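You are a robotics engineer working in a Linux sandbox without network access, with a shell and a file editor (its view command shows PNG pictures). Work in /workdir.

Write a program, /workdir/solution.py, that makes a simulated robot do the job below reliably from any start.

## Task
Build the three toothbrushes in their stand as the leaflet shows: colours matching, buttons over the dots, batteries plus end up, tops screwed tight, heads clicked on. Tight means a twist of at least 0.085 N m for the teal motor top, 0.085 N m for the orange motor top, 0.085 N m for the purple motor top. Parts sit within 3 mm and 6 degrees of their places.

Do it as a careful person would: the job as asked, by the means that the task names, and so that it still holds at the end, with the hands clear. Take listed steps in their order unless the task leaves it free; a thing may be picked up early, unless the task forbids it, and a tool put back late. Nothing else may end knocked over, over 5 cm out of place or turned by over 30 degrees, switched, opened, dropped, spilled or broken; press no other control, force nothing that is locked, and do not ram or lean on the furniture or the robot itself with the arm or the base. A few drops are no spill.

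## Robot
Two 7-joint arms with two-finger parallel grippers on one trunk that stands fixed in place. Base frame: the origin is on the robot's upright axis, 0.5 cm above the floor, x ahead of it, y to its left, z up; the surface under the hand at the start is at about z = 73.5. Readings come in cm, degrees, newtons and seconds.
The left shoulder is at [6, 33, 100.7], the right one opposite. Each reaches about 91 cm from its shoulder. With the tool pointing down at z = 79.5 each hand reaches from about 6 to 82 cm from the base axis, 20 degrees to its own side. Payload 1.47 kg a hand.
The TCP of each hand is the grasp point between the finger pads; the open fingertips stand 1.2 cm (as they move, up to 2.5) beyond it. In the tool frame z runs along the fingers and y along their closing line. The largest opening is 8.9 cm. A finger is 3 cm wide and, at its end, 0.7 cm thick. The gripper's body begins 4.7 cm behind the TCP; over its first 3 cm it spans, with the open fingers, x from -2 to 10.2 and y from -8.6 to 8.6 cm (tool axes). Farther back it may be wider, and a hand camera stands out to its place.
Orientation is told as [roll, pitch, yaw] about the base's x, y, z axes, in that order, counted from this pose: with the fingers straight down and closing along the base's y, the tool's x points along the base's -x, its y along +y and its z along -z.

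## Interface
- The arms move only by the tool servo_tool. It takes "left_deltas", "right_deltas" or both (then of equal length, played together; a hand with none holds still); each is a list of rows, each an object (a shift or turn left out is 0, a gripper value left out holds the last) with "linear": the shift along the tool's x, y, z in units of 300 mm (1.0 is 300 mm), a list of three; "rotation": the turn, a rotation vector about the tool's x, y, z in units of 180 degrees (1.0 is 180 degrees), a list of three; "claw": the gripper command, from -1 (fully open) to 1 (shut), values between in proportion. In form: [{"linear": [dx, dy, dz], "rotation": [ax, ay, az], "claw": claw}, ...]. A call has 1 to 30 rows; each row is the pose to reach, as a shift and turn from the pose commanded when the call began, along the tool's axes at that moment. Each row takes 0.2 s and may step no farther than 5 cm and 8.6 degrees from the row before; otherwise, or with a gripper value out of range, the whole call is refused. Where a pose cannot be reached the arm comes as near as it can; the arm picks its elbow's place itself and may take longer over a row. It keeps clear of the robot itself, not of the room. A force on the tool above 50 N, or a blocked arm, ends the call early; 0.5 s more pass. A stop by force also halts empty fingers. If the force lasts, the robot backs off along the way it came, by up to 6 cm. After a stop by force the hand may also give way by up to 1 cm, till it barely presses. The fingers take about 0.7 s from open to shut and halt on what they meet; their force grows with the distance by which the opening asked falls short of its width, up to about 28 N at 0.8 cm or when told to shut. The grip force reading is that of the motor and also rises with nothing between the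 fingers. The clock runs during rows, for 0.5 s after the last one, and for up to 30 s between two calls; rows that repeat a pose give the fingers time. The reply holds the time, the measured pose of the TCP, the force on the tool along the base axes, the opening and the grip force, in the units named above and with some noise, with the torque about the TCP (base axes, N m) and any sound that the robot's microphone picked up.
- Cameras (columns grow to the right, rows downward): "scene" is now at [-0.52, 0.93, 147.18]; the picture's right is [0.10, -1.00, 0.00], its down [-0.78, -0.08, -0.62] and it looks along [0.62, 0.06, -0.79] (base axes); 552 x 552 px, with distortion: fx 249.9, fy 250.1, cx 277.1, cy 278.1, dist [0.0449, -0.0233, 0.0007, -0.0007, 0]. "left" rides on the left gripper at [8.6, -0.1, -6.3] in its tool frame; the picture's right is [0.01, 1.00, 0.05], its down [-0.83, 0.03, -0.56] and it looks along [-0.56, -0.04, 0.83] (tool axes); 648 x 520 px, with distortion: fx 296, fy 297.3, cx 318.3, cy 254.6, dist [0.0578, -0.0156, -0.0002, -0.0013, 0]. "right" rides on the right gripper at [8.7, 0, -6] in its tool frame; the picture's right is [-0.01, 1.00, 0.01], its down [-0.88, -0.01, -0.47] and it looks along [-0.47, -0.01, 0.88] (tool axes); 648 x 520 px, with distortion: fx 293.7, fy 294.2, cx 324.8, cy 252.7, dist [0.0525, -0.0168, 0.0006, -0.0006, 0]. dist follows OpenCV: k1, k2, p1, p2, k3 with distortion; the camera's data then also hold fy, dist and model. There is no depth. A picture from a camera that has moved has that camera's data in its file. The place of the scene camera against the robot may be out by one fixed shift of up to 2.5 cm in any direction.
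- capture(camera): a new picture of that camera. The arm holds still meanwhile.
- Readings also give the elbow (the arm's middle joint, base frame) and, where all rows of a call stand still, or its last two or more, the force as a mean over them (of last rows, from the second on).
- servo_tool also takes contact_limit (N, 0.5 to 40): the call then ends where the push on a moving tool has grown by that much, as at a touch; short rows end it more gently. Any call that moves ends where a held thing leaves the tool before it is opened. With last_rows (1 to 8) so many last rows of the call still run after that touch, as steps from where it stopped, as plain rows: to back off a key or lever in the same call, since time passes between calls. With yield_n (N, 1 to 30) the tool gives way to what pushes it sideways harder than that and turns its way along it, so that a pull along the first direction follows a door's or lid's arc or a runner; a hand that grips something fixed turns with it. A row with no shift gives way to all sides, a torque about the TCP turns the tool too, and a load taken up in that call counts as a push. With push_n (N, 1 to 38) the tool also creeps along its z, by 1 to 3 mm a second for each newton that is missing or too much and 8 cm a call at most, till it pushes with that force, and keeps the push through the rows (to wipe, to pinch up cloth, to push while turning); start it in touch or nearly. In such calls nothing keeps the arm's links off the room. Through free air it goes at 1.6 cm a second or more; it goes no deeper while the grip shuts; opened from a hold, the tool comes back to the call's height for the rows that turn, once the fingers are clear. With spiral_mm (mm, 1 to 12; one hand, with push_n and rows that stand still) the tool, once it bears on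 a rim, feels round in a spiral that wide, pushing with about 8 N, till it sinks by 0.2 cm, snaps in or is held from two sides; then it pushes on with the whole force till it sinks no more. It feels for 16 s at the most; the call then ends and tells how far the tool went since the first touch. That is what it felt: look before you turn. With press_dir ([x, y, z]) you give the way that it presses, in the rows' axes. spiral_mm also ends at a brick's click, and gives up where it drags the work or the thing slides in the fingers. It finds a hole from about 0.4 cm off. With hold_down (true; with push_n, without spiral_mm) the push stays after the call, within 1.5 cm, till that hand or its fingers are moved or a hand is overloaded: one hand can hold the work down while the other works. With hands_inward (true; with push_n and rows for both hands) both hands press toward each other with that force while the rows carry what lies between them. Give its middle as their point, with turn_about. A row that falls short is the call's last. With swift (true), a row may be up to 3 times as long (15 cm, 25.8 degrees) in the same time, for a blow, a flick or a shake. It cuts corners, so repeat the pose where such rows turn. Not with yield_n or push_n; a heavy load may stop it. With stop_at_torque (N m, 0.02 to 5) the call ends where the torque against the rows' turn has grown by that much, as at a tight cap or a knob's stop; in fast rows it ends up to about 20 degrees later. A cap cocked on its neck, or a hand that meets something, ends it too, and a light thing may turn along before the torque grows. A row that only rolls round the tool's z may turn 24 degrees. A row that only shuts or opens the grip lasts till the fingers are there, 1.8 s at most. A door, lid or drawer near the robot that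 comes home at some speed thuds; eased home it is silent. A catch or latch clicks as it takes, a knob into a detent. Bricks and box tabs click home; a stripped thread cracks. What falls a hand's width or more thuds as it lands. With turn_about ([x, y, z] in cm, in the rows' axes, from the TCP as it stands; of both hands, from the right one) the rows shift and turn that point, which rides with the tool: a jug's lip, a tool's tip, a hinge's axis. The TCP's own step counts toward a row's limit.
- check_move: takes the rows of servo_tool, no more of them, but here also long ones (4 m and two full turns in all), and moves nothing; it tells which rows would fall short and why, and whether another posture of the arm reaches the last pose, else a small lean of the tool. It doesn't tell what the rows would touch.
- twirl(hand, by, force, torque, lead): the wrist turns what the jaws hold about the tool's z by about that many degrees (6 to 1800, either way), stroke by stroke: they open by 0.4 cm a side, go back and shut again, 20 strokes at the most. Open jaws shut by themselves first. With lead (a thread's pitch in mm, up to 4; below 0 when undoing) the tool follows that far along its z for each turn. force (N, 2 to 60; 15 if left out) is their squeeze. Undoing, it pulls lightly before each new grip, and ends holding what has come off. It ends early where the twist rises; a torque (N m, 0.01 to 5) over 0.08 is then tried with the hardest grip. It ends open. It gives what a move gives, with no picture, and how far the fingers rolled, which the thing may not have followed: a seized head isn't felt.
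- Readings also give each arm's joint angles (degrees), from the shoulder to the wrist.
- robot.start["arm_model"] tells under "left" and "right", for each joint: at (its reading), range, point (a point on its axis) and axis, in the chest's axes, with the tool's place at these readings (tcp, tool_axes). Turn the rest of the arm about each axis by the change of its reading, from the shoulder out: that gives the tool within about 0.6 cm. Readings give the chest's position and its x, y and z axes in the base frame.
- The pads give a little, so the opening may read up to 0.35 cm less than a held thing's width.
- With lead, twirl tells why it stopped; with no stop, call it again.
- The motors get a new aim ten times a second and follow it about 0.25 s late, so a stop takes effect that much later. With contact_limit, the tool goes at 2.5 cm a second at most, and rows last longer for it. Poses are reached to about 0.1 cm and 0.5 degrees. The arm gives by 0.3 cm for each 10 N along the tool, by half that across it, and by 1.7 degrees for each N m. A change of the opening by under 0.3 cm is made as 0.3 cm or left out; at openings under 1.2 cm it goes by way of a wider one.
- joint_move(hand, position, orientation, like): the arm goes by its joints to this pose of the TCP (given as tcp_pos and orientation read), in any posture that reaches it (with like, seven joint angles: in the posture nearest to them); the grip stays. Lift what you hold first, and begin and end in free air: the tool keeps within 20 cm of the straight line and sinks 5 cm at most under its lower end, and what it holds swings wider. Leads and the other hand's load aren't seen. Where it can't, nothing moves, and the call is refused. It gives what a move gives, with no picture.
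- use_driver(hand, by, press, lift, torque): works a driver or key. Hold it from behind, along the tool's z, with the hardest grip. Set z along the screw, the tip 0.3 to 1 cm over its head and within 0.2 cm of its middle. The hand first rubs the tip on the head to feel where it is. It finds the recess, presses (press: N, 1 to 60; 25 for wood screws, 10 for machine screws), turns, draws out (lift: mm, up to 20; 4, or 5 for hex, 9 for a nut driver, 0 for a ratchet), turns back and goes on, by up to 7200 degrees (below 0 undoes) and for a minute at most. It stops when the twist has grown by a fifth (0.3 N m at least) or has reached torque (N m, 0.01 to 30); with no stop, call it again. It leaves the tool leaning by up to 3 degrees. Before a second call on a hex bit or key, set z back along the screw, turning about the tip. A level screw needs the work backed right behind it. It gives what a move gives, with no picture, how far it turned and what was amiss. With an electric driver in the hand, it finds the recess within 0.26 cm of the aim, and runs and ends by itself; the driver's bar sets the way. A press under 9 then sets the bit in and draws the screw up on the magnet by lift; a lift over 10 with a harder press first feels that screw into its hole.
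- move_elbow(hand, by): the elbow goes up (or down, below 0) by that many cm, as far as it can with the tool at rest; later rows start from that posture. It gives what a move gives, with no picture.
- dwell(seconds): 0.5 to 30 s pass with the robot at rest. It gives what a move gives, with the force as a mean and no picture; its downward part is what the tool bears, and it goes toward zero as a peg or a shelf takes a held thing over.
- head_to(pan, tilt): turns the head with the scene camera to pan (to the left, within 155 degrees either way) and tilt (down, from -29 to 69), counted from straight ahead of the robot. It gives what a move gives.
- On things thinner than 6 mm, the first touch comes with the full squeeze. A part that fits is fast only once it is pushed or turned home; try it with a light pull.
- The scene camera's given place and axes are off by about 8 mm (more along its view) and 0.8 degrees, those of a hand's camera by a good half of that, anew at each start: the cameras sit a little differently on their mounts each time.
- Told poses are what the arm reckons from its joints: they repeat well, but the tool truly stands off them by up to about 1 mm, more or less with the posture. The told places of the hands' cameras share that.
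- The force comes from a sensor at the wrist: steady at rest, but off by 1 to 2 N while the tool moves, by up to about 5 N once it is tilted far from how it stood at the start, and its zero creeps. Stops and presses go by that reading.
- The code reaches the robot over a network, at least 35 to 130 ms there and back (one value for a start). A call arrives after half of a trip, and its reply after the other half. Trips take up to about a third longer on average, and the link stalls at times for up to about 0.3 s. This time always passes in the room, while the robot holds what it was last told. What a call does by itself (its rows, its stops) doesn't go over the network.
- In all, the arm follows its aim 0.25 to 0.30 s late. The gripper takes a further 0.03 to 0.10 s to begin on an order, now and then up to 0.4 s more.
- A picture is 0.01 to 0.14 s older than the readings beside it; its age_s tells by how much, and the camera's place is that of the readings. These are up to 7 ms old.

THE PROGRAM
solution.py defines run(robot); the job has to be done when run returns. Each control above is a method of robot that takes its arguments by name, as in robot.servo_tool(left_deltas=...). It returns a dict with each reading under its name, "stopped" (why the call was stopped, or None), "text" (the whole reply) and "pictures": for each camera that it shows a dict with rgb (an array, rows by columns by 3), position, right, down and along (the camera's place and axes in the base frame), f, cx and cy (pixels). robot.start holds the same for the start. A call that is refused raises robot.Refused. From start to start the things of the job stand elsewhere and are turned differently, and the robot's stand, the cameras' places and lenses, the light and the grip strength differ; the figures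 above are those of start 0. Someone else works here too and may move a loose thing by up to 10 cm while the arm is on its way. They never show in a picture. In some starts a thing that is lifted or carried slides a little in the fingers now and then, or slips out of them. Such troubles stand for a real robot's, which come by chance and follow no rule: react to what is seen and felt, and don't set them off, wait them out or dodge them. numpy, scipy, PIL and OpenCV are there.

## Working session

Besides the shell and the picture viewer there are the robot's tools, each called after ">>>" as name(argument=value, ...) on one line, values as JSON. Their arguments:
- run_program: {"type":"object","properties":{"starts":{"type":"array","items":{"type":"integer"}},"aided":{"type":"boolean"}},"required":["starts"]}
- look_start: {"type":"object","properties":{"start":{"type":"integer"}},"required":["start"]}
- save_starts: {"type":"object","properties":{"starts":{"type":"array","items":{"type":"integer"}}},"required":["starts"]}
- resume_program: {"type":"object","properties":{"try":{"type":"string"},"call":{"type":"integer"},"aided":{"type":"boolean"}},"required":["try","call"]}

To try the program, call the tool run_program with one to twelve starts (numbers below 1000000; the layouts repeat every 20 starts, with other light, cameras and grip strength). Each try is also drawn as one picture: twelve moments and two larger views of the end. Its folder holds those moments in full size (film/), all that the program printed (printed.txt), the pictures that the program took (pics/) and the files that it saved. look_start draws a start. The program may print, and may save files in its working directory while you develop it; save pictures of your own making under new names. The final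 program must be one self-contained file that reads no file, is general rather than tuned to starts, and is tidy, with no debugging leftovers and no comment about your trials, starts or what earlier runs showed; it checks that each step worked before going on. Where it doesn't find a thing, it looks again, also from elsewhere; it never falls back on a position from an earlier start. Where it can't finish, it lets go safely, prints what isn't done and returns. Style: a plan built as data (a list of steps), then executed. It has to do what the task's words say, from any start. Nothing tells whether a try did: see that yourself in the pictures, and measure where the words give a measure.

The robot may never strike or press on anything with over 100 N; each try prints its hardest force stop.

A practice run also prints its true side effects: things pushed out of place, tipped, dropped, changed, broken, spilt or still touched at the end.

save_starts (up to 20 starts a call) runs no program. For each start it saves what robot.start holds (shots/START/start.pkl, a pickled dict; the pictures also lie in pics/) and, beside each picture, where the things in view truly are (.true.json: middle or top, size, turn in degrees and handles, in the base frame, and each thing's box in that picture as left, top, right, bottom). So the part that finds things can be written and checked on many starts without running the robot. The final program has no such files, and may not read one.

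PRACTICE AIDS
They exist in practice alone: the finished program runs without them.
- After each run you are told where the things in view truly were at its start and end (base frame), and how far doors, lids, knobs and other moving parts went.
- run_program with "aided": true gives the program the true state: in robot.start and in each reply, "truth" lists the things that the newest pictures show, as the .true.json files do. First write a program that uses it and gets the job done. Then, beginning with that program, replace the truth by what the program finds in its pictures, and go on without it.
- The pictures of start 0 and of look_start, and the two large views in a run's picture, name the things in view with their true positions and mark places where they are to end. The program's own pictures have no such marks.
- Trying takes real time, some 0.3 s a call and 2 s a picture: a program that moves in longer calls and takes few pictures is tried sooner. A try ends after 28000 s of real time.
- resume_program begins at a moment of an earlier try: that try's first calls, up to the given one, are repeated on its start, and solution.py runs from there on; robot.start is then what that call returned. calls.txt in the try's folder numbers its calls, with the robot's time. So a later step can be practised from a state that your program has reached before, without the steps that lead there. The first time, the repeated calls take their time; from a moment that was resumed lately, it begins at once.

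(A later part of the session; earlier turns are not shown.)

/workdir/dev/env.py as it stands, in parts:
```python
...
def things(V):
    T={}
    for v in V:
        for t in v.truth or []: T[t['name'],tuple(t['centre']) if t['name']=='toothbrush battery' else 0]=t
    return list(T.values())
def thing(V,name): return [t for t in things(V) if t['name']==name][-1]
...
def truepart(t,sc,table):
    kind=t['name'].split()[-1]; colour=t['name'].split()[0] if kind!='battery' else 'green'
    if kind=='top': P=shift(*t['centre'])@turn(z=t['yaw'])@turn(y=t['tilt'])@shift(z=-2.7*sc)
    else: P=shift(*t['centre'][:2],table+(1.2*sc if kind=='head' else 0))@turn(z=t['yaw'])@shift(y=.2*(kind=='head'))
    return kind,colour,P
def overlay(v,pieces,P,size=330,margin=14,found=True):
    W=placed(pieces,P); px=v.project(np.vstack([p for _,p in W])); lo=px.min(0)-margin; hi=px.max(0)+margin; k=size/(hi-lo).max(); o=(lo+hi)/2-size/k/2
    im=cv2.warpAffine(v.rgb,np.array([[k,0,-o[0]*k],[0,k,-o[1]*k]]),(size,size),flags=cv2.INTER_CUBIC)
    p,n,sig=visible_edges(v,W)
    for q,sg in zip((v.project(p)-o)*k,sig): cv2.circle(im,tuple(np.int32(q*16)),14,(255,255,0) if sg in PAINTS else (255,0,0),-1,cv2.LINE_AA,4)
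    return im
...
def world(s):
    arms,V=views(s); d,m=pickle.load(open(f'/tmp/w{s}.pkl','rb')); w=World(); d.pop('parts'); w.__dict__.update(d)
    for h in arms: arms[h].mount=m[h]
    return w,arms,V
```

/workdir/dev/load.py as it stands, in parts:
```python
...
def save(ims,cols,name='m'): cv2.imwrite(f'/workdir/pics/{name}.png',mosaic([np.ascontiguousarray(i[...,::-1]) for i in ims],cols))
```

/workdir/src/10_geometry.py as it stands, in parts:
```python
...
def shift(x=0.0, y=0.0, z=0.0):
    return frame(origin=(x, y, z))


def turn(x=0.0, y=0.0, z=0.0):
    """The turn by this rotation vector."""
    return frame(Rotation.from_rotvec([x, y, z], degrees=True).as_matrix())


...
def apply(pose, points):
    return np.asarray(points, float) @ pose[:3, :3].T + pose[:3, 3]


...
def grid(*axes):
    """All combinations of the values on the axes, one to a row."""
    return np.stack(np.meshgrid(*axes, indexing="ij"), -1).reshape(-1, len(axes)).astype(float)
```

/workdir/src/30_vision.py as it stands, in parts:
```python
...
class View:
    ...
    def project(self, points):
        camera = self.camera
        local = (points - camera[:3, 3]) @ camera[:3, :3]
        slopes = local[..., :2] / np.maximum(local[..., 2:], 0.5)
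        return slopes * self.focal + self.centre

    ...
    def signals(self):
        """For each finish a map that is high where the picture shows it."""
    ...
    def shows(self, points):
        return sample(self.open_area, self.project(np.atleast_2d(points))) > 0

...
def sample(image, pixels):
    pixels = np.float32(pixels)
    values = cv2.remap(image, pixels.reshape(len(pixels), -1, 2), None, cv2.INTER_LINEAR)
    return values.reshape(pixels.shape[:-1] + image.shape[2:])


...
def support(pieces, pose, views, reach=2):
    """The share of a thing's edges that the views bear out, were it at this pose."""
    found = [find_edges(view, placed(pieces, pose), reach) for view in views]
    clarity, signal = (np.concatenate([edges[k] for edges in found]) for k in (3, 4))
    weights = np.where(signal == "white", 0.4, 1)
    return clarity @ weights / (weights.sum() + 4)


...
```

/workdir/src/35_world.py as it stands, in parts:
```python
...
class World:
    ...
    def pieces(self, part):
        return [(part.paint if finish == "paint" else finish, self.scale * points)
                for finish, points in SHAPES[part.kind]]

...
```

```bash
cd /workdir && cat src/35_world.py
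```

```text
# --------------------------------------------------------------------- world

CELL = 0.3  # of the maps of the table
MAP_X, MAP_Y = np.arange(12, 110, CELL), np.arange(-72, 72, CELL)

# The ways in which a part can rest on a level surface.
UPRIGHT = np.eye(4)
RESTS = {
    "handle": [UPRIGHT, shift(z=1.22) @ turn(y=90)],
    "battery": [UPRIGHT, shift(z=0.7) @ turn(y=90), shift(z=5) @ turn(y=180)],
    "top": [UPRIGHT, shift(z=1.58) @ turn(y=98.3)],
    "head": [UPRIGHT, shift(z=1.2)],
}


@dataclass(eq=False)
class Part:
    kind: str
    colour: str  # of the toothbrush that it belongs to
    pose: np.ndarray = None
    mounted: bool = False

    def __str__(self):
        return f"{self.colour} brush's {self.kind}"

    @property
    def paint(self):
        return "green" if self.kind == "battery" else self.colour


def table_map(views, height, measure):
    """The mean over the views of what they show on a level plane."""
    points = grid(MAP_X, MAP_Y, [height]).reshape(len(MAP_X), len(MAP_Y), 3)
    total, count = 0, 0.3
    for view in views:
        pixels = view.project(points)
        shown = sample(view.open_area, pixels)
        total, count = total + shown * measure(view, pixels), count + shown
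    return np.float32(total / count)


def edginess(view, pixels):
    shade = np.log(cv2.GaussianBlur(np.float32(sample(view.rgb, pixels)), (0, 0), 0.6) + 20)
    return np.minimum(np.hypot(*np.gradient(shade, axis=(0, 1))).max(2) / 0.2, 1)


def best_match(image, template, yaws):
    """Where and how turned a template fits a map best: (score, pose).

    A template lists pairs of areas; the map should be higher in the first of each pair.
    """
    reach = np.arange(-100, 101) * CELL
    best = (-np.inf, None)
    for yaw in yaws:
        x, y, _ = apply(turn(z=-yaw), grid(reach, reach, [0])).T.reshape(3, len(reach), -1)
        contrasts = [cv2.filter2D(image, -1, high / high.sum() - low / low.sum())
                     for high, low in template(x, y)]
        scores = np.min(contrasts, axis=0) + np.sum(contrasts, axis=0)
        row, column = np.unravel_index(scores.argmax(), scores.shape)
        if scores[row, column] > best[0]:
            best = (scores[row, column], shift(MAP_X[row], MAP_Y[column]) @ turn(z=yaw))
    return best


def block_template(x, y):
    inside, around = (abs(x) < 7.8) & (abs(y) < 2.8), (abs(x) < 10) & (abs(y) < 5)
    return [(inside & half, around & ~inside) for half in (x > 3, x < -3, y > 0, y < 0)]


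def leaflet_template(x, y):
    behind, across = abs(x - 3) < 3, abs(y) < 21
    return [(behind & across, table) for table in
            ((abs(x + 2) < 2) & across, behind & (abs(abs(y) - 24) < 3))]


def filled(*spans):
    """Points that fill a box."""
    return grid(*[np.linspace(low, high, 2 + int((high - low) / 1.2)) for low, high in spans])


class World:
    """What is known of the things on the table."""

    def __init__(self):
        self.table = 73.5  # roughly, until it is measured
        self.scale = 1.0  # the set's size varies by some percent
        self.stand = None
        self.order = COLOURS  # of the dots along the stand's x
        self.leaflet = None  # the middle of its lower edge, with x away from its face
        self.blocks = []
        self.parts = {(kind, colour): Part(kind, colour) for kind in SHAPES for colour in COLOURS}

    def socket(self, colour):
        along = SOCKET_PITCH * (self.order.index(colour) - 1)
        return self.stand @ shift(*self.scale * np.array([along, 0, PLATE]))

    def dot(self, colour):
        return apply(self.socket(colour), [0, -DOT_OFFSET * self.scale, 0])

    def pieces(self, part):
        return [(part.paint if finish == "paint" else finish, self.scale * points)
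                for finish, points in SHAPES[part.kind]]

    def middle(self, part):
        return apply(part.pose, [0, 0, self.scale * HULLS[part.kind][:, 2].max() / 2])

    def stand_pieces(self):
        """The dots and the mouths of the sockets."""
        pieces = []
        for index, colour in enumerate(self.order):
            along = SOCKET_PITCH * (index - 1)
            pieces += [(colour, lathe((PLATE, 0.75)) + [along, -DOT_OFFSET, 0]),
                       ("black", lathe((COLLAR - 0.1, 1.3, 1.03)) + [along, 0, 0])]
        return [(finish, self.scale * points) for finish, points in pieces]

    def find_stand(self, views):
        """Look for three dots in a row, with the sockets to one side of them."""
        marks = round_marks(views, self.table + PLATE, 0.25)
        spots = {colour: np.reshape([spot for _, name, spot in marks if name == colour], (-1, 3))
                 for colour in COLOURS}
        rows = []
        for order in permutations(COLOURS):
            for first, last in product(spots[order[0]], spots[order[2]]):
                if abs(norm(last - first) / (2 * SOCKET_PITCH) - 1) < 0.13:
                    votes = [(norm(spots[colour] - spot, axis=1) < 0.8).sum()
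                             for colour, spot in zip(order, (first, (first + last) / 2, last))]
                    rows.append((np.prod(votes), order, first, last))
        votes, order, first, last = max(rows, key=lambda row: row[0], default=[0] * 4)
        if not votes:
            return False
        pose = shift(*(first + last) / 2) @ turn(z=heading(last - first))
        plate, ahead, behind = (self.tint(apply(pose, grid((-4, 4), [y], [0])), views) for y in (0, -4, 4))
        if norm(ahead - plate) < norm(behind - plate):
            pose, order = pose @ turn(z=180), order[::-1]
        self.stand, self.order = pose @ shift(0, DOT_OFFSET * self.scale, -PLATE), order
        return True

    @staticmethod
    def tint(points, views):
        return np.median([sample(view.signals["white"], view.project(point[None]))
                          for view in views for point in points if view.shows(point)] or [0])

    def calibrate(self, views):
        """Fit the cameras' mounts and the stand's place and size to the dots in the views.

        Gives the typical miss in pixels.
        """
        arms, stand = list(dict.fromkeys(view.arm for view in views)), self.stand
        marks = [(view, colour, view.project(spot))
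                 for view, colour, spot in round_marks(views, self.table + PLATE, 0.05)
                 if norm(spot - self.dot(colour)) < 3]

        def misses(values):
            self.stand, self.scale = stand @ shift(*values[:3]) @ turn(z=values[3]), 1 + values[4] / 20
            for arm, mount in zip(arms, values[5:].reshape(-1, 6)):
                arm.mount = shift(*mount[:3] * [0.5, 0.5, 1.4]) @ turn(*mount[3:] / 2)
            return np.hstack([view.project(self.dot(colour)) - pixel
                              for view, colour, pixel in marks] + [values[5:]])

        values = np.zeros(5 + 6 * len(arms))
        for loss in ("soft_l1", "cauchy"):
            values = least_squares(misses, values, loss=loss).x
        miss = np.percentile(abs(misses(values)), 85)
        self.table = self.stand[2, 3]
        return miss

    def find_leaflet(self, views):
        def paper(view, pixels):
            white = view.signals["white"]
            return sample(white, pixels) - levels[view.arm] + 0.2 * edginess(view, pixels)

        levels = {view.arm: np.median([other.signals["white"] for other in views if other.arm is view.arm])
                  for view in views}
        image = table_map(views, self.table, paper)
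        _, pose = best_match(image, leaflet_template, range(-40, 41, 2))
        self.leaflet = shift(z=self.table) @ pose

    def find_blocks(self, views):
        """Find the two wooden blocks; one without a sharp low rim may stand on its side."""
        image, raised = (table_map(views, self.table + height, edginess) for height in (0, 1.5))
        cells = grid(MAP_X, MAP_Y, [self.table])
        known = self.on_leaflet(cells) | (cells[:, 0] < 24) | (abs(cells[:, 1]) > 56)
        known |= (abs(apply(inv(self.stand), cells)) < [13, 5.5, 1]).all(1)
        for part in self.parts.values():
            if part.pose is not None and part.kind != "head":
                known |= norm((cells - self.middle(part))[:, :2], axis=1) < 2.5
        self.blocks = []
        self.dbg = []
        for _ in range(2):
            image[known.reshape(image.shape)] = 0.1
            score, pose = best_match(image, block_template, range(0, 180, 4))
            outside = (abs(apply(inv(pose), cells)[:, :2]) - [7.5, 2.5]).max(1)
            rim = max(raised.ravel()[abs(outside - grown) < 0.2].mean() for grown in (-0.2, 0, 0.2))
            self.dbg += [score, rim]
            box = filled((-7.8, 7.8), (-2.6, 2.6), (0, 2.5 if rim > 0.5 else CLUTTER_HEIGHT))
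            self.blocks.append(apply(shift(z=self.table) @ pose, box))
            known |= outside < 1.5

    def on_leaflet(self, points):
        """Which points lie in the leaflet or behind it."""
        x, y, z = apply(inv(self.leaflet), points).T
        return (x > 0.45 * z - 0.5) & (abs(y) < 22 + 0.6 * x)

    def guesses(self, part, views):
        """Poses at which the part would account for a patch of its colour in some view."""
        paint = np.vstack([points for finish, points in self.pieces(part) if finish in PAINTS])
        others = [self.middle(other) for other in self.parts.values()
                  if other is not part and other.pose is not None and other.paint == part.paint]
        levels = {"orange": (0.2, 0.26, 0.32, 0.38), "green": (0.1, 0.17)}.get(part.paint, [0.16])
        outlines = [(view, outline) for view in views for level in levels
                    for outline in view.blobs(part.paint, level)]
        for rest in RESTS[part.kind]:
            rest = frame(rest[:3, :3], rest[:3, 3] * self.scale + [0, 0, self.table])
            centre = apply(rest, [0, 0, paint[:, 2].min() + np.ptp(paint[:, 2]) / 2])
            tried = []
            for view, outline in outlines:
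                spot, area = patch(view.on_level(outline, centre[2]))
                if (not 0.2 < area < 30 or self.on_leaflet(spot) or norm(spot - view.place) > 60
                        or any(norm(spot - known) < 0.7 for known in tried)
                        or any(norm((spot - known)[:2]) < 1.2 for known in others)):
                    continue
                tried.append(spot)
                is_round = abs(rest[2, 2]) > 0.9 and part.kind != "head"
                for yaw in [0] if is_round else range(0, 360, 30):
                    yield spot, turned_about(spot, yaw, shift(*spot - centre) @ rest)

    def search(self, part, views):
        """The pose at which the part fits the views best, and how well."""
        def nearest(spot, count):
            showing = [view for view in views if view.shows(spot)]
            return sorted(showing, key=lambda view: norm(view.place - spot))[:count]

        pieces = self.pieces(part)
        guesses = [(support(pieces, pose, nearest(spot, 3), 4), spot, pose)
                   for spot, pose in self.guesses(part, views) if nearest(spot, 1)]
        self.dbg = len(guesses)
        results = [(0, None)]
        for _, spot, pose in sorted(guesses, key=lambda guess: -guess[0])[:6]:
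            near = nearest(spot, 4)
            pose = fit(pieces, pose, near, np.array([1, 1, 0.05, 0, 0, 20]), (6, 4, 3, 2))
            results.append((support(pieces, pose, near), pose))
        self.dbg2 = results
        return max(results, key=lambda result: result[0])
```

```bash
cd /workdir && cat src/40_arm.py
```

```text
# ---------------------------------------------------------------------- arms

MAX_GAP = 8.88
TIP = 2.5  # how far the nearly shut fingertips stand beyond the TCP
PAD = 1.55  # half the width of a finger pad
TRAVEL_MARGIN = 1.2


class Link:
    """The robot's controls, with its newest readings."""

    def __init__(self, robot):
        self.robot = robot
        self.state = dict(robot.start)

    def __call__(self, control, **arguments):
        try:
            reply = getattr(self.robot, control)(**arguments)
        except self.robot.Refused as refusal:
            raise Setback(f"{control} was refused: {refusal}") from None
        self.state.update(reply)
        return reply


class Chain:
    """Kinematics of one arm, for many postures at once."""

    def __init__(self, model, chest):
        self.zero = np.array(model["at"])
        self.low, self.high = (np.array(model["range"]) + [7, -7]).T
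        self.low[3] = 38  # short of the stretched elbow, where the arm would lock
        self.points = apply(chest, model["point"])
        self.axes = np.array(model["axis"]) @ chest[:3, :3].T
        self.tool = chest @ frame(np.transpose(model["tool_axes"]), model["tcp"])
        self.shoulder = self.points[0]

    def forward(self, postures):
        """The tool's poses, and a point and the axis of each joint."""
        rotation, origin = np.tile(np.eye(3), (len(postures), 1, 1)), 0
        points, axes = [], []
        for point, axis, angles in zip(self.points, self.axes, np.radians(postures - self.zero).T):
            points.append(rotation @ point + origin)
            axes.append(rotation @ axis)
            rotation = rotation @ Rotation.from_rotvec(np.outer(angles, axis)).as_matrix()
            origin = points[-1] - rotation @ point
        moved = np.tile(np.eye(4), (len(postures), 1, 1))
        moved[:, :3, :3], moved[:, :3, 3] = rotation, origin
        return moved @ self.tool, np.stack(points, 1), np.stack(axes, 1)

    def follow(self, postures, goals, tidy_steps=0):
        """The postures that lead from these to the goals, and which of them get there.

        During the tidy steps the elbow is also drawn to its highest place.
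        """
        postures, goals = np.array(postures, float), np.array(goals)
        for step in range(tidy_steps + 12):
            tools, points, axes = self.forward(postures)
            twist = Rotation.from_matrix(goals[:, :3, :3] @ tools[:, :3, :3].mT).as_rotvec()
            error = np.hstack([goals[:, :3, 3] - tools[:, :3, 3], 30 * twist])
            jacobian = np.dstack([np.cross(axes, tools[:, None, :3, 3] - points), 30 * axes]).mT
            pull = np.radians(postures) * [0, 0, -0.6, 0, -0.08, 0, 0] * (step < tidy_steps)
            rest = error[..., None] - jacobian @ pull[..., None]
            damped = jacobian @ jacobian.mT + 0.3 * np.eye(6)
            change = np.degrees(pull + (jacobian.mT @ np.linalg.solve(damped, rest))[..., 0])
            postures += change / np.maximum(1, abs(change).max(1, keepdims=True) / 25)
            if step < tidy_steps:
                postures[:, 6] = wrap(postures[:, 6])
            postures[:, :6] = np.clip(postures, self.low, self.high)[:, :6]
        return postures, (norm(error, axis=1) < 0.05) & (abs(postures[:, 6]) < self.high[6])

    def solve(self, goals):
        """The most natural posture for each goal, and which goals are in reach."""
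        wrists = [(0, 50), (75, 50), (-75, 50), (0, -35)]
        goals = np.repeat(goals, len(wrists), axis=0)
        seeds = np.tile([0.0, 20, 0, 110, 0, 0, 0], (len(goals), 1))
        seeds[:, 0] = heading((goals[:, :3, 3] - self.shoulder).T) * self.axes[0, 2]
        seeds[:, 4:6] = wrists * (len(goals) // len(wrists))
        roll = self.forward(seeds)[0][:, :3, :3].mT @ goals[:, :3, :3]
        roll = heading([roll[:, 0, 0] + roll[:, 1, 1], roll[:, 1, 0] - roll[:, 0, 1]])
        seeds[:, 6] = roll * np.sign(self.axes[6] @ self.tool[:3, 2])
        postures, reached = self.follow(seeds, goals, tidy_steps=20)
        cost = np.where(reached, abs(postures) @ [0, 0, 1, 0, 0.2, 0, 0.1], np.inf)
        best = cost.reshape(-1, len(wrists)).argmin(1) + np.arange(0, len(goals), len(wrists))
        return postures[best], reached[best] & (abs(postures[best, 2]) < 70)


def hand_boxes(gap):
    """The gripper as boxes (low and high corner) in the tool's frame; the pads come first."""
    half = gap / 2
    tip = np.sqrt(5.5 ** 2 - (half - 0.9) ** 2) - 3  # the fingers swing on 5.5 cm links
    boxes = []
    for width, inner, outer, back, front in [(PAD, 0, 0.7, 4, 0), (0.85, 0.7, 1.4, 4, 0.5),
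                                             (1.5, 0, 2.7, 5.6, 3.8), (1.5, 0, 5.4, 8.5, 5.3)]:
        boxes.append([(-width, half + inner, tip - back), (width, half + outer, tip - front)])
        boxes.append([(-width, -half - outer, tip - back), (width, -half - inner, tip - front)])
    return np.array(boxes + [
        [(-3, -5.8, -7.5), (3, 5.8, -4.6)],  # palm
        [(-4, -6.5, -16), (4, 6.5, -7.5)],  # body
        [(-5.5, -2.2, -12.5), (8, 2.2, -8)],  # plug and camera bracket
        [(7, -2.3, -10.7), (11.4, 2.3, -5.7)],  # camera
    ])


def hand_clearance(tools, boxes, obstacles):
    """For each pose of the tool, the distance from its boxes to the nearest obstacle point."""
    middles, halves = boxes.mean(1), (boxes[:, 1] - boxes[:, 0]) / 2
    clearances = []
    for tool in tools:
        near = apply(inv(tool), obstacles[norm(obstacles - tool[:3, 3], axis=1) < 22])
        outside = np.maximum(abs(near[:, None] - middles) - halves, 0)
        clearances.append(norm(outside, axis=2).min(initial=5))
    return np.array(clearances)


def lowest(tools, boxes):
    """For each pose of the tool, the height of the lowest corner of its boxes."""
    tools = np.array(tools)
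    up, halves = tools[:, 2, :3], (boxes[:, 1] - boxes[:, 0]) / 2
    return (up @ boxes.mean(1).T - abs(up) @ halves.T).min(1) + tools[:, 2, 3]


class Arm:
    """One arm with its gripper and its camera."""

    def __init__(self, link, side, world):
        self.link, self.side, self.world = link, side, world
        chest = frame(np.transpose(link.state["chest axes"]), link.state["chest position"])
        self.chain = Chain(link.state["arm_model"][side], chest)
        self.outward = np.sign(self.chain.shoulder[1])
        self.aim = self.pose  # the commanded pose, which rows count from
        self.mount = np.zeros(7)  # corrects the camera's told place, axes and focal length
        self.held = None  # the part between the fingers
        self.hold = None  # its pose in the tool's frame

    def read(self, name):
        return self.link.state[f"{self.side}_{name}"]

    @property
    def pose(self):
        rotation = Rotation.from_euler("xyz", self.read("orientation"), degrees=True)
        return frame(rotation.as_matrix(), self.read("tcp_pos")) @ DOWN

    @property
    def posture(self):
        return np.array(self.read("joint angles"))

    @property
    def gap(self):
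        return self.read("finger_gap")

    def distance(self, point):
        return norm(point[:2] - self.chain.shoulder[:2])

    def bearing(self, point):
        return heading(point[:2] - self.chain.shoulder[:2])

    def boxes(self):
        """The gripper as it is now, with what it holds."""
        if not self.held:
            return hand_boxes(self.gap)
        points = apply(self.hold, self.world.scale * HULLS[self.held.kind])
        return np.vstack([hand_boxes(self.gap), [[points.min(0), points.max(0)]]])

    def clearance(self, postures, boxes, obstacles):
        """For each posture, how far hand, wrist and forearm keep from the obstacles."""
        tools, points, axes = self.chain.forward(np.array(postures))
        tcp, along, wrist = tools[:, :3, 3], tools[:, :3, 2], points[:, 5]
        clearances = hand_clearance(tools, boxes, obstacles)
        for start, end, radius in [(tcp - 18 * along, tcp - 25 * along, 5.0),
                                   (wrist - 3 * axes[:, 5], wrist + 3 * axes[:, 5], 5.5),
                                   (wrist, points[:, 3], 5.5)]:
            span, offsets = (end - start)[:, None], obstacles[::3] - start[:, None]
            share = np.clip((offsets * span).sum(2) / (span ** 2).sum(2), 0, 1)
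            to_things = norm(offsets - share[..., None] * span, axis=2).min(1, initial=20)
            to_table = np.minimum(start[:, 2], end[:, 2]) - self.world.table
            clearances = np.minimum(clearances, np.minimum(to_things, to_table) - radius)
        return clearances

    def travel(self, goal, posture=None):
        """Go through free air to a pose, rising as far as the things on the way demand."""
        if posture is None:
            (posture,), (reached,) = self.chain.solve([goal])
            if not reached:
                raise Setback(f"a pose is out of the {self.side} hand's reach")
        for rise in (0, 4, 8, 13, 18):
            way = self.way(goal, posture, rise)
            if self.is_free(way):
                break
        else:
            raise Setback(f"the {self.side} hand has no free way")
        stops = [stop for start, end in pairwise(way) for stop in self.legs(start, end)]
        for tool, stop in zip([*self.chain.forward(np.array(stops))[0][:-1], goal], stops):
            angles = Rotation.from_matrix((tool @ DOWN)[:3, :3]).as_euler("xyz", degrees=True)
            reply = self.link("joint_move", hand=self.side, position=tool[:3, 3].tolist(),
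                              orientation=angles.tolist(), like=stop.tolist())
            self.aim = self.pose if reply["stopped"] else tool
            if reply["stopped"]:
                raise Setback(f"the {self.side} hand was stopped: {reply['stopped']}")

    def way(self, goal, posture, rise):
        """Postures from here to a goal, with both ends first lifted to a common height."""
        height = min(self.pose[2, 3], goal[2, 3]) + rise
        way = [self.posture]
        for tool, end in ((self.pose, self.posture), (goal, posture)):
            if height > tool[2, 3] + 1:
                lifted = self.chain.follow([end], [shift(z=height - tool[2, 3]) @ tool])[0][0]
                way.append(np.clip(lifted, self.chain.low, self.chain.high))
        return way + [posture]

    def is_free(self, way):
        path = np.vstack([np.linspace(start, end, 3 + int(abs(end - start).max() / 4))
                          for start, end in pairwise(way)])
        over_table = lowest(self.chain.forward(path)[0], self.boxes()) - self.world.table
        room = np.minimum(self.clearance(path, self.boxes(), self.world.obstacles()),
                          over_table - CLUTTER_HEIGHT)
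        return room.min() >= min(TRAVEL_MARGIN, room[0] - 0.2, room[-1] - 0.2)

    def legs(self, start, end):
        """Split a move by the joints so that the tool stays near the chord of each leg."""
        track = self.chain.forward(np.linspace(start, end, 11))[0][:, :3, 3]
        bulge = norm(track - np.linspace(track[0], track[-1], 11), axis=1).max()
        if bulge < 12 and track[:, 2].min() > track[[0, -1], 2].min() - 3:
            return [end]
        return self.legs(start, (start + end) / 2) + self.legs((start + end) / 2, end)

    def servo(self, rows, **options):
        return self.link("servo_tool", **{f"{self.side}_deltas": rows}, **options)

    def slide(self, goal, step=2.0, **options):
        """Go to a nearby pose in a straight line; true if something stopped the hand."""
        move = inv(self.aim) @ goal
        linear, rotation = move[:3, 3], rotvec(move)
        if norm(rotation) < 0.4:  # finer than the arm can turn
            rotation = np.zeros(3)
        count = int(np.clip(np.ceil(max(norm(linear) / step, norm(rotation) / 5)), 1, 30))
        rows = [{"linear": (linear * share / 30).tolist(),
                 "rotation": (rotation * share / 180).tolist()}
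                for share in np.arange(1, count + 1) / count]
        stopped = self.servo(rows, **options)["stopped"]
        self.aim = self.aim @ shift(*linear) @ turn(*rotation)
        if stopped or norm(self.aim[:3, 3] - self.pose[:3, 3]) > 0.5:
            self.aim = self.pose
            return True
        return False

    def set_gap(self, gap):
        self.servo([{"claw": 1 - 2 * min(gap, MAX_GAP) / MAX_GAP}])

    def look(self):
        """A picture by the hand's camera, once the arm has come to rest."""
        self.link("dwell", seconds=0.5)
        return View(self.link("capture", camera=self.side)["pictures"][self.side], self)

    def park(self):
        place = self.chain.shoulder + [28, 16 * self.outward, 1]
        if norm(self.pose[:3, 3] - place) > 3:
            self.travel(shift(*place) @ turn(z=self.bearing(place) + 180) @ DOWN)
```

```bash
cd /workdir && cat dev/harness.py dev/collect.py dev/load.py dev/env.py /tmp/a.py /tmp/par.sh
```

```text
# ===== development harness (not part of the final file)
import pickle as _pickle, time as _time
_LOG=[]
class _Proxy:
    def __init__(s,r): s._r=r; s.start=r.start; s.Refused=r.Refused; _LOG.append(('start',{},_strip(r.start)))
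    def __getattr__(s,n):
        def f(**k):
            try: rep=getattr(s._r,n)(**k)
            except s.Refused as e:
                _LOG.append((n,k,{'refused':str(e)})); raise
            _LOG.append((n,k,_strip(rep)))
            if rep.get('heard') and rep['heard']!='snap': dbg('HEARD',rep['heard'])
            if rep.get('stopped') and 'as much as was asked' not in rep['stopped']: dbg('STOP',n,rep['stopped'])
            return rep
        return f
def _strip(r):
    d={k:v for k,v in r.items() if k not in('pictures','text')}
    d['pictures']={c:{a:b for a,b in p.items() if a!='rgb'} for c,p in r.get('pictures',{}).items()}
    return d
_DBG=[]
def dbg(*a):
    t=next((l[2]['t'] for l in _LOG[::-1] if 't' in l[2]),0)
    with np.printoptions(precision=2,suppress=True,linewidth=200):
        _DBG.append(f'[{len(_LOG)-1} {t:.0f}s] '+' '.join(f'{x:.2f}' if isinstance(x,float) else str(x) for x in a))
    if globals().get('_ECHO'): print(_DBG[-1])
_run=run
def run(robot):
    t=_time.time()
    try: _run(_Proxy(robot))
    finally:
        if not globals().get('_ECHO'):
            dbg('real s',_time.time()-t,'cpu',_time.process_time())
            _pickle.dump(_LOG,open('log.pkl','wb')); open('dbg.txt','w').write('\n'.join(_DBG)+'\n')

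class View:
    def __init__(s,pic,arm): pass
class W:
    scale=1
    def __init__(s): s.T={}; s.table=74.7
    def upd(s,tr):
        for t in tr or []: s.T[t['name'],tuple(t['centre']) if t['name']=='toothbrush battery' else 0]=t
    def obstacles(s):
        P=[np.zeros((0,3))]
        for t in s.T.values():
            h=np.array(t['size'])/2; M=shift(*t['centre'])@turn(z=t['yaw'])
            if t['name']=='leaflet':
                g=grid(np.arange(-21,21.1,2),np.arange(0,1.01,.07)); P.append(apply(M,np.c_[g[:,0],-9.65+g[:,1]*14,-13.25+26.5*g[:,1]]))
            else: P.append(apply(M,grid(*[np.linspace(-a,a,int(a)+2) for a in h])))
        return np.vstack(P)
def orbit(arm,point,height,tilts,n):
    out=[]
    for yaw in range(0,360,30):
        b=arm.bearing(point)
        G=[shift(*point)@turn(z=b)@turn(y=-lean)@turn(z=yaw+15)@turn(*tilts[yaw//60%len(tilts)])@shift(z=height)@DOWN for lean in(0,10,20,30,40,50)]
        q,ok=arm.chain.solve(G); ok&=arm.clearance(q,arm.boxes(),arm.world.obstacles())>1.5
        ok&=lowest(G,arm.boxes())>arm.world.table+6
        if ok.any(): i=ok.argmax(); out.append((G[i],q[i]))
    out=sorted(out,key=lambda o:o[1][6])
    return [out[i] for i in sorted(set(np.linspace(0,len(out)-1,2*n+1).round().astype(int)[1::2]))] if out else []
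def run(robot):
    link=Link(robot); w=W(); w.upd(robot.start['truth'])
    arms=[Arm(link,s,w) for s in('left','right')]
    def tr(arm,*a):
        try: arm.travel(*a); return True
        except Setback as e: dbg('SETBACK',e); print(e)
    def look(arm,tag): arm.look(); _LOG[-1][1]['tag']=tag; w.upd(link.state['truth'])
    arms[1].park()
    for arm in arms:
        arm.set_gap(0.0)
        for rad,az,lean in[(36,15,10),(50,12,45),(50,-15,45),(50,-40,45),(38,-48,10),(36,-15,10)]:
            tr(arm,shift(*arm.chain.shoulder[:2],98)@turn(z=az*arm.outward)@shift(rad)@turn(z=180)@turn(y=lean)@DOWN); look(arm,'survey')
        arm.park()
    rng=np.random.default_rng(int(robot.start['left_tcp_pos'][0]*100))
    for arm in arms:
        st=w.T['toothbrush stand',0]; w.table=st['foot_top_z'][0]
        for g,q in orbit(arm,np.array(st['centre']),10,[(15,20,0),(-15,-5,0),(0,25,0),(15,-5,0),(-15,20,0),(0,-10,0)],6):
            if tr(arm,g,q): look(arm,'cal')
        arm.set_gap(4.0)
        for k in(('handle','battery') if arm.side=='left' else('top','head')):
            c=[t for t in w.T.values() if t['name'].endswith(k) and arm.distance(np.array(t['centre']))<86]
            t=c[rng.integers(len(c))]
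            for g,q in orbit(arm,np.array(t['centre'][:2]+[max(t['foot_top_z'][1],w.table+4)]),5,[(0,0,0)],3):
                if tr(arm,g,q): look(arm,(t['name'],t['centre']))
        arm.park()
import pickle,glob,cv2,numpy as np,sys
sys.path.insert(0,'/workdir/dev')
from mos import mosaic
np.set_printoptions(precision=2,suppress=True,linewidth=200)
def caps(run):
    """captures of a run: dict(side,tag,pic,state,truth,call)"""
    d=run if isinstance(run,str) else f'/workdir/data/{run}'
    L=pickle.load(open(d+'/log.pkl','rb')); F=sorted((f for f in glob.glob(d+'/pics/*.png') if '/000_' not in f),key=lambda f:int(f.split('/')[-1].split('_')[0]))
    st={}; out=[]
    for i,(n,k,r) in enumerate(L):
        st.update(r)
        if n=='capture':
            f=F[len(out)]; assert k['camera'] in f
            p=dict(r['pictures'][k['camera']]); p['rgb']=cv2.imread(f)[...,::-1].copy()
            out.append(dict(side=k['camera'],tag=k.get('tag'),pic=p,state=dict(st),truth=r.get('truth'),call=i,file=f))
    return out
def save(ims,cols,name='m'): cv2.imwrite(f'/workdir/pics/{name}.png',mosaic([np.ascontiguousarray(i[...,::-1]) for i in ims],cols))
from load import *
import glob as _g
for _f in sorted(_g.glob('/workdir/src/[0-8]*.py')): exec(compile(open(_f).read(),_f,'exec'))
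class FakeArm:
    def __init__(s,side): s.side=side; s.mount=np.eye(4); s.zoom=1.; s.table=None
def views(run):
    arms={h:FakeArm(h) for h in('left','right')}; V=[]
    for c in caps(run):
        a=arms[c['side']]; st=c['state']
        a.pose=frame(Rotation.from_euler('xyz',st[a.side+'_orientation'],degrees=True).as_matrix(),st[a.side+'_tcp_pos'])@DOWN; a.gap=st[a.side+'_finger_gap']
        v=View(c['pic'],a); v.tag=c['tag']; v.truth=c['truth']; v.call=c['call']; V.append(v)
    return arms,V
def things(V):
    T={}
    for v in V:
        for t in v.truth or []: T[t['name'],tuple(t['centre']) if t['name']=='toothbrush battery' else 0]=t
    return list(T.values())
def thing(V,name): return [t for t in things(V) if t['name']==name][-1]
def tpose(t): return shift(*t['centre'][:2],t['foot_top_z'][0])@turn(z=t['yaw'])
import warnings; warnings.filterwarnings('ignore')
def calibrated(s):
    arms,V=views(s); st=[]
    for side,a in arms.items():
        C=[v for v in V if v.arm is a and not(s==7 and v.tag=='survey')]; t=thing(C,'toothbrush stand'); sc=t['size'][0]/23
        D0={c:np.array([i*7.5,-2.4,1.6]) for c,i in zip(COLOURS,(-1,0,1))}
        O=[(v,D0[c],v.project(m)) for v,c,m in round_marks(C,t['foot_top_z'][0]+1.6,.05) if norm(m-apply(tpose(t),sc*D0[c]))<2.2]
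        def f(x):
            a.mount=shift(*x[:3])@turn(*x[3:6]); P=tpose(t)@shift(*x[6:9])@turn(z=x[9])
            return np.r_[np.concatenate([v.project(apply(P,(sc+x[10]/100)*d))-uv for v,d,uv in O]),x[:6]/[.5,.5,1.4,.5,.5,.5]]
        r=least_squares(f,np.zeros(11),loss='cauchy',f_scale=1); f(r.x); a.cal=r.x; a.rms=np.median(abs(r.fun)); a.table=t['foot_top_z'][0]+r.x[8]; st.append(sc+r.x[10]/100)
    return arms,V,np.mean(st+[sc,sc])
def shape(kind,colour,sc,S=None): return [(colour if f=='paint' else f,sc*p) for f,p in (S or SHAPES)[kind]]
def truepart(t,sc,table):
    kind=t['name'].split()[-1]; colour=t['name'].split()[0] if kind!='battery' else 'green'
    if kind=='top': P=shift(*t['centre'])@turn(z=t['yaw'])@turn(y=t['tilt'])@shift(z=-2.7*sc)
    else: P=shift(*t['centre'][:2],table+(1.2*sc if kind=='head' else 0))@turn(z=t['yaw'])@shift(y=.2*(kind=='head'))
    return kind,colour,P
def overlay(v,pieces,P,size=330,margin=14,found=True):
    W=placed(pieces,P); px=v.project(np.vstack([p for _,p in W])); lo=px.min(0)-margin; hi=px.max(0)+margin; k=size/(hi-lo).max(); o=(lo+hi)/2-size/k/2
    im=cv2.warpAffine(v.rgb,np.array([[k,0,-o[0]*k],[0,k,-o[1]*k]]),(size,size),flags=cv2.INTER_CUBIC)
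    p,n,sig=visible_edges(v,W)
    for q,sg in zip((v.project(p)-o)*k,sig): cv2.circle(im,tuple(np.int32(q*16)),14,(255,255,0) if sg in PAINTS else (255,0,0),-1,cv2.LINE_AA,4)
    return im
def closesets(V):
    G={}
    for v in V:
        if isinstance(v.tag,tuple): G.setdefault((v.tag[0],tuple(v.tag[1])),[]).append(v)
    return [([t for t in things(V) if t['name']==n and tuple(t['centre'])==c][0],vs) for (n,c),vs in G.items()]
def world(s):
    arms,V=views(s); d,m=pickle.load(open(f'/tmp/w{s}.pkl','rb')); w=World(); d.pop('parts'); w.__dict__.update(d)
    for h in arms: arms[h].mount=m[h]
    return w,arms,V
import sys,time; sys.path.insert(0,'/workdir/dev')
from env import *
for s in map(int,sys.argv[1:]):
    arms,V=views(s); S=[v for v in V if v.tag=='survey']; w=World(); t0=time.time()
    ok=w.find_stand(S); t=thing(S,'toothbrush stand'); sc=t['size'][0]/23
    E=inv(tpose(t)@shift(y=.4*sc))@w.stand; o=[s,'stand',E[:3,3],rotvec(E)[2].round(1),w.order==COLOURS]
    if s==7: w.find_stand([v for v in V if v.tag=='cal'])
    miss=w.calibrate([v for v in V if v.tag in('survey','cal')] if s!=7 else [v for v in V if v.tag!='survey'])
    if s==7: w.find_stand(S)
    E=inv(tpose(t)@shift(y=.4*sc))@w.stand; o+=[E[:3,3],rotvec(E)[2].round(1),round(miss,2),round(w.scale/sc,3),round(time.time()-t0)]
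    w.find_leaflet(S); o2=[]
    for p in w.parts.values():
        t1=time.time(); score,p.pose=w.search(p,S)
        if p.pose is None: o2.append((str(p),'none')); continue
        e=min(norm(w.middle(p)-t['centre']) for t in things(V) if t['name'].endswith(p.kind) and (p.kind=='battery' or p.colour in t['name']))
        o2.append(f'{p.kind[:3]} {score:.2f} {e:.1f} n{w.dbg}'+' !!!'*int(e>.6))
    print(s,*o2,sep=' | ')
    w.find_blocks(S); t=thing(V,'leaflet'); E=inv(tpose(t)@turn(z=90)@shift(-9.65))@w.leaflet; o+=['leaf',E[:2,3],rotvec(E)[2].round(1)]
    for n in('battery block','peg block'):
        t=thing(V,n); b=min(w.blocks,key=lambda b:norm(b.mean(0)-t['centre'])); o+=[(b.mean(0)-t['centre'])[:2],(np.ptp(b[:,2])>4)==(t['tilt']==90)]
    print(*o,np.ravel(w.dbg),round(time.time()-t0),flush=True)
    pickle.dump((w.__dict__|{'parts':None},{h:a.mount for h,a in arms.items()}),open(f'/tmp/w{s}.pkl','wb'))
(python3 $1 0 1 2 3 4 5 6 7 8 9 > /tmp/o1 2>&1 & python3 $1 10 11 12 13 14 15 16 17 18 19 > /tmp/o2 2>&1; wait; cat /tmp/o1 /tmp/o2)
```

```bash
cd /workdir && sed -i 's/self.mount = np.zeros(7)  # corrects the camera.s told place, axes and focal length/self.mount = np.eye(4)  # corrects the told place and axes of the camera/' src/40_arm.py && cat > /tmp/b.py <<'E'
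import sys,time; sys.path.insert(0,'/workdir/dev')
from env import *
ims=[]
for s in (1,2,5,6,8,12):
    w,arms,V=world(s); S=[v for v in V if v.tag=='survey']
    p=w.parts['battery','teal']
    for t in things(V):
        if t['name'].endswith('battery'):
            k,c,P=truepart(t,w.scale,w.table); spot=np.array(t['centre'])+[0,0,1.5]
            near=sorted([v for v in S if v.shows(spot)],key=lambda v:norm(v.place-spot))[:4]
            print(s,t['centre'],t['foot_top_z'],w.table.round(2),t.get('tilt'),len(near),[round(support(w.pieces(p),P,[v]),2) for v in near],[float(sample(v.signals['green'],v.project(spot[None]))[0].round(2)) for v in near])
            for v in near[:2]: ims.append(overlay(v,w.pieces(p),P,200))
save(ims,9)
E
OMP_NUM_THREADS=1 python3 /tmp/b.py
```

```text
1 [54.4, 46.2, 77.0] [74.5, 79.5] 74.46 0 4 [np.float64(0.52), np.float64(0.7), np.float64(0.57), np.float64(0.27)] [-0.10000000149011612, 0.10999999940395355, 0.03999999910593033, 0.18000000715255737]
1 [37.7, 19.9, 77.0] [74.5, 79.5] 74.46 0 4 [np.float64(0.74), np.float64(0.83), np.float64(0.62), np.float64(0.9)] [-0.07000000029802322, -0.05999999865889549, -0.0, -0.03999999910593033]
1 [40.4, 27.2, 77.0] [74.5, 79.5] 74.46 0 4 [np.float64(0.76), np.float64(0.85), np.float64(0.83), np.float64(0.67)] [-0.07999999821186066, -0.07999999821186066, 0.05999999865889549, 0.019999999552965164]
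2 [40.2, 6.6, 75.7] [73.2, 78.1] 73.26 0 4 [np.float64(0.49), np.float64(0.7), np.float64(0.41), np.float64(0.89)] [-0.07999999821186066, 0.019999999552965164, -0.07999999821186066, 0.03999999910593033]
2 [38.7, -5.8, 75.7] [73.2, 78.1] 73.26 0 4 [np.float64(0.38), np.float64(0.52), np.float64(0.71), np.float64(0.87)] [0.019999999552965164, -0.07000000029802322, 0.03999999910593033, -0.07000000029802322]
2 [54.1, 21.3, 75.7] [73.2, 78.1] 73.26 0 4 [np.float64(0.46), np.float64(0.85), np.float64(0.87), np.float64(0.85)] [0.019999999552965164, 0.09000000357627869, -0.03999999910593033, 0.029999999329447746]
5 [31.6, 31.8, 75.6] [73.0, 78.2] 72.99 0 4 [np.float64(0.83), np.float64(0.86), np.float64(0.79), np.float64(0.83)] [0.03999999910593033, 0.05000000074505806, 0.11999999731779099, 0.2199999988079071]
5 [25.6, 11.5, 75.6] [73.0, 78.2] 72.99 0 4 [np.float64(0.79), np.float64(0.83), np.float64(0.81), np.float64(0.84)] [-0.09000000357627869, 0.07000000029802322, -0.09000000357627869, 0.23999999463558197]
5 [37.5, 16.1, 75.6] [73.0, 78.2] 72.99 0 4 [np.float64(0.54), np.float64(0.74), np.float64(0.87), np.float64(0.68)] [0.029999999329447746, -0.05999999865889549, 0.019999999552965164, -0.07999999821186066]
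6 [48.6, 4.7, 76.5] [74.0, 79.0] 74.08 0 4 [np.float64(0.79), np.float64(0.53), np.float64(0.57), np.float64(0.92)] [-0.009999999776482582, -0.019999999552965164, -0.019999999552965164, -0.009999999776482582]
6 [39.9, 27.9, 76.5] [74.0, 79.0] 74.08 0 4 [np.float64(0.89), np.float64(0.86), np.float64(0.88), np.float64(0.9)] [-0.05999999865889549, -0.03999999910593033, 0.27000001072883606, 0.20999999344348907]
6 [45.9, -5.1, 76.5] [74.0, 79.0] 74.08 0 4 [np.float64(0.71), np.float64(0.45), np.float64(0.89), np.float64(0.88)] [-0.009999999776482582, -0.029999999329447746, 0.009999999776482582, 0.009999999776482582]
8 [35.3, 17.1, 75.6] [73.1, 78.0] 73.19 0 4 [np.float64(0.76), np.float64(0.71), np.float64(0.83), np.float64(0.86)] [-0.05999999865889549, -0.03999999910593033, 0.019999999552965164, 0.029999999329447746]
8 [63.4, 10.6, 75.6] [73.1, 78.0] 73.19 0 4 [np.float64(0.67), np.float64(0.82), np.float64(0.86), np.float64(0.87)] [-0.05999999865889549, 0.05000000074505806, -0.03999999910593033, 0.07000000029802322]
8 [46.8, -6.3, 75.6] [73.1, 78.0] 73.19 0 4 [np.float64(0.65), np.float64(0.69), np.float64(0.79), np.float64(0.32)] [-0.07000000029802322, -0.009999999776482582, 0.0, -0.05999999865889549]
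12 [67.5, 20.2, 76.0] [73.4, 78.7] 73.35 0 4 [np.float64(0.8), np.float64(0.92), np.float64(0.88), np.float64(0.92)] [-0.03999999910593033, 0.019999999552965164, 0.2199999988079071, 0.1899999976158142]
12 [35.5, 25.0, 76.0] [73.4, 78.7] 73.35 0 4 [np.float64(0.85), np.float64(0.91), np.float64(0.87), np.float64(0.81)] [-0.019999999552965164, -0.009999999776482582, 0.17000000178813934, 0.10999999940395355]
12 [53.8, 32.2, 76.0] [73.4, 78.7] 73.35 0 4 [np.float64(0.85), np.float64(0.91), np.float64(0.75), np.float64(0.83)] [-0.05000000074505806, -0.05000000074505806, -0.03999999910593033, -0.03999999910593033]
```

View /workdir/pics/m.png

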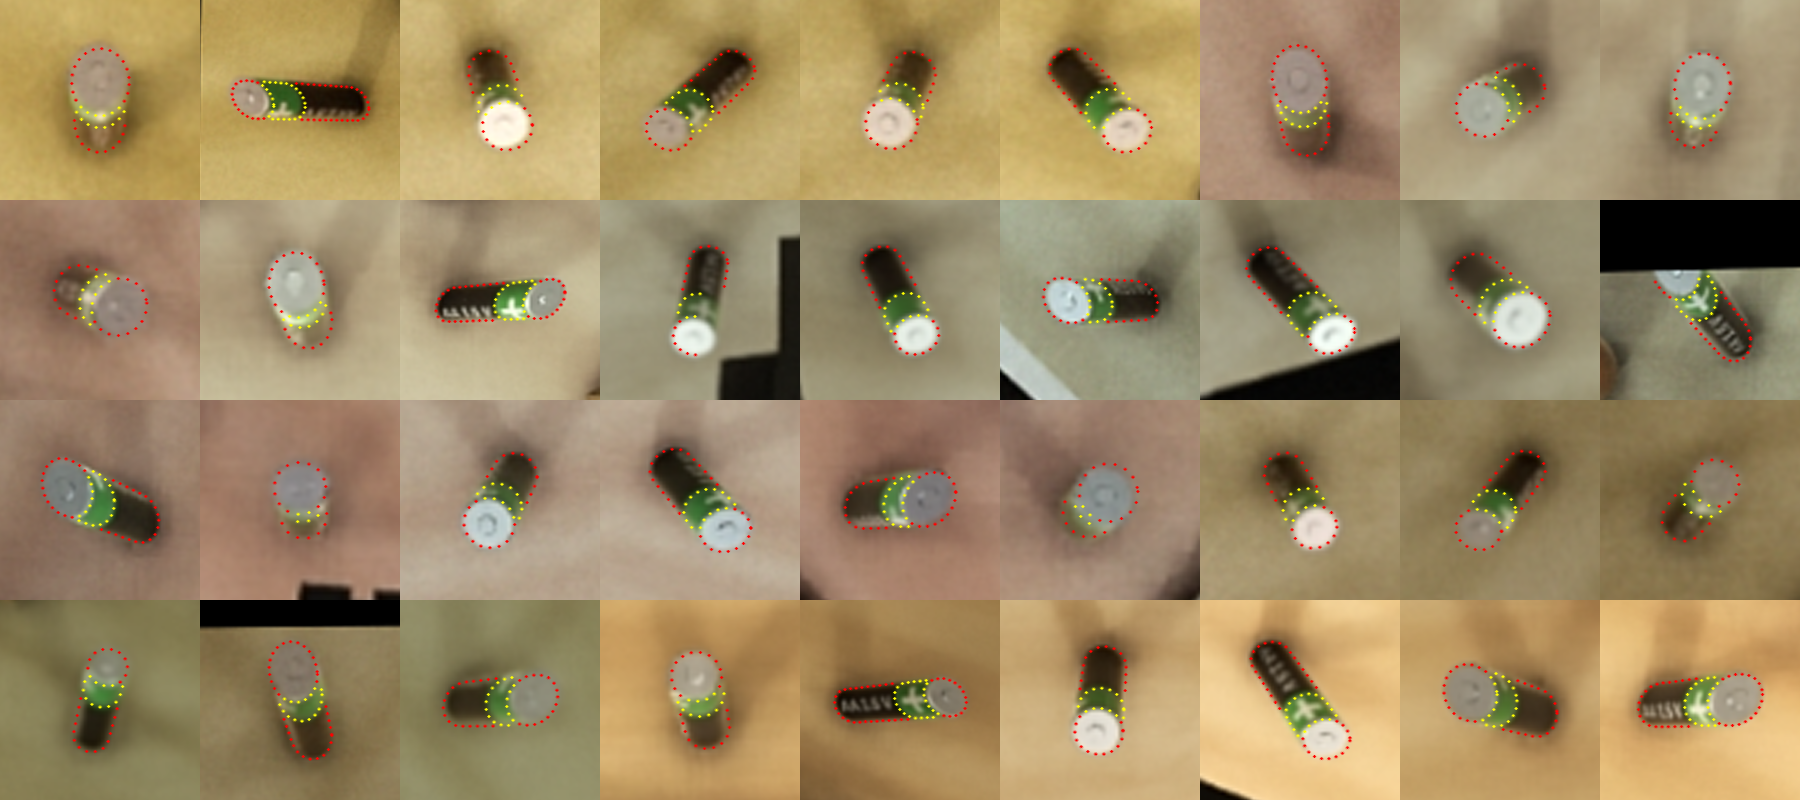

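```bash
cd /workdir && cat > /tmp/b.py <<'E'
import sys,time; sys.path.insert(0,'/workdir/dev')
from env import *
ims=[]
for s in range(20):
    w,arms,V=world(s); S=[v for v in V if v.tag=='survey']
    o=[s,round(w.scale,2)]
    for n in('battery block','peg block'):
        t=thing(V,n); o+=[t['centre'],t['size'],t['yaw'],t['tilt']]
        spot=np.array(t['centre'])
        v=sorted([v for v in S if v.shows(spot)],key=lambda v:norm(v.project(spot)-v.centre)/20+norm(v.place-spot))[0]
        h=np.array(t['size'])/2
        pts=apply(shift(*t['centre'])@turn(z=t['yaw']),grid(*zip(-h,h))); px=v.project(pts); lo=px.min(0)-15; hi=px.max(0)+15; size=230; k=size/(hi-lo).max(); oo=(lo+hi)/2-size/k/2
        ims.append(cv2.warpAffine(v.rgb,np.array([[k,0,-oo[0]*k],[0,k,-oo[1]*k]]),(size,size),flags=cv2.INTER_CUBIC))
    print(*o)
save(ims,8)
E
OMP_NUM_THREADS=1 python3 /tmp/b.py
```

```text
0 0.97 [54.0, 34.7, 74.4] [14.6, 4.9, 1.8] -73.0 0 [63.9, -15.7, 74.7] [14.8, 4.9, 2.4] -85.0 0
1 1.0 [55.5, 33.6, 75.4] [14.9, 5.0, 1.8] -100.0 0 [46.6, -21.7, 75.7] [15.6, 5.2, 2.4] -110.0 0
2 0.99 [55.1, 6.5, 74.1] [14.8, 4.9, 1.8] 135.0 180 [47.4, -40.4, 74.5] [15.2, 5.1, 2.6] -103.0 0
3 0.94 [65.7, 21.8, 74.2] [14.1, 4.7, 1.7] -54.0 0 [58.8, -27.0, 74.5] [15.1, 5.0, 2.4] -123.0 0
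4 1.07 [62.6, 22.9, 75.6] [16.0, 5.3, 1.9] -65.0 0 [54.8, -29.7, 76.0] [15.5, 5.2, 2.5] -74.0 0
5 1.03 [54.1, 16.4, 73.9] [15.5, 5.2, 1.9] -81.0 0 [51.4, -28.2, 74.2] [14.7, 4.9, 2.4] -113.0 0
6 0.99 [51.3, 23.6, 74.9] [14.8, 4.9, 1.8] -85.0 0 [61.7, -18.1, 75.3] [15.4, 5.1, 2.6] -89.0 0
7 0.98 [53.8, 29.8, 75.2] [14.7, 4.9, 1.8] -34.0 0 [74.4, -16.2, 75.5] [13.9, 4.6, 2.4] -111.0 0
8 0.96 [64.9, 23.9, 75.5] [14.4, 4.8, 1.7] -76.0 90 [57.5, -28.8, 74.4] [16.2, 5.4, 2.6] -70.0 0
9 1.0 [62.0, 26.4, 74.5] [15.1, 5.0, 1.8] -84.0 0 [72.6, -19.4, 74.8] [14.5, 4.8, 2.3] -76.0 0
10 0.97 [65.0, 21.5, 75.0] [14.5, 4.8, 1.7] -139.0 0 [56.9, -29.9, 75.4] [15.5, 5.2, 2.5] -115.0 0
11 0.99 [82.2, 19.4, 75.3] [14.9, 5.0, 1.8] -76.0 0 [62.7, -25.0, 75.6] [14.5, 4.8, 2.5] -127.0 0
12 1.06 [59.4, 23.9, 76.0] [15.8, 5.3, 1.9] -107.0 90 [58.1, -32.7, 74.6] [15.4, 5.1, 2.5] -91.0 0
13 1.06 [55.5, 20.2, 75.3] [16.0, 5.3, 1.9] -60.0 0 [72.2, -27.3, 75.6] [15.7, 5.2, 2.5] -87.0 0
14 0.98 [70.0, 20.4, 75.2] [14.6, 4.9, 1.7] -141.0 0 [68.5, -36.9, 75.5] [15.9, 5.3, 2.3] -61.0 0
15 0.96 [51.6, 30.8, 74.4] [14.4, 4.8, 1.7] -80.0 0 [42.6, -21.1, 74.7] [14.8, 4.9, 2.4] -40.0 0
16 0.93 [57.5, 25.2, 75.8] [13.9, 4.6, 1.7] -40.0 90 [48.4, -19.9, 74.7] [16.0, 5.3, 2.4] -64.0 0
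17 0.94 [61.3, 24.9, 75.2] [14.0, 4.7, 1.7] -37.0 0 [60.8, -25.6, 75.5] [15.9, 5.3, 2.4] -55.0 0
18 1.04 [50.8, 9.7, 75.3] [15.6, 5.2, 1.9] -105.0 0 [51.3, -40.5, 75.7] [14.1, 4.7, 2.6] -115.0 0
19 1.01 [80.2, 26.7, 74.2] [15.1, 5.0, 1.8] -133.0 0 [69.7, -19.2, 74.6] [14.5, 4.8, 2.6] -117.0 0
```

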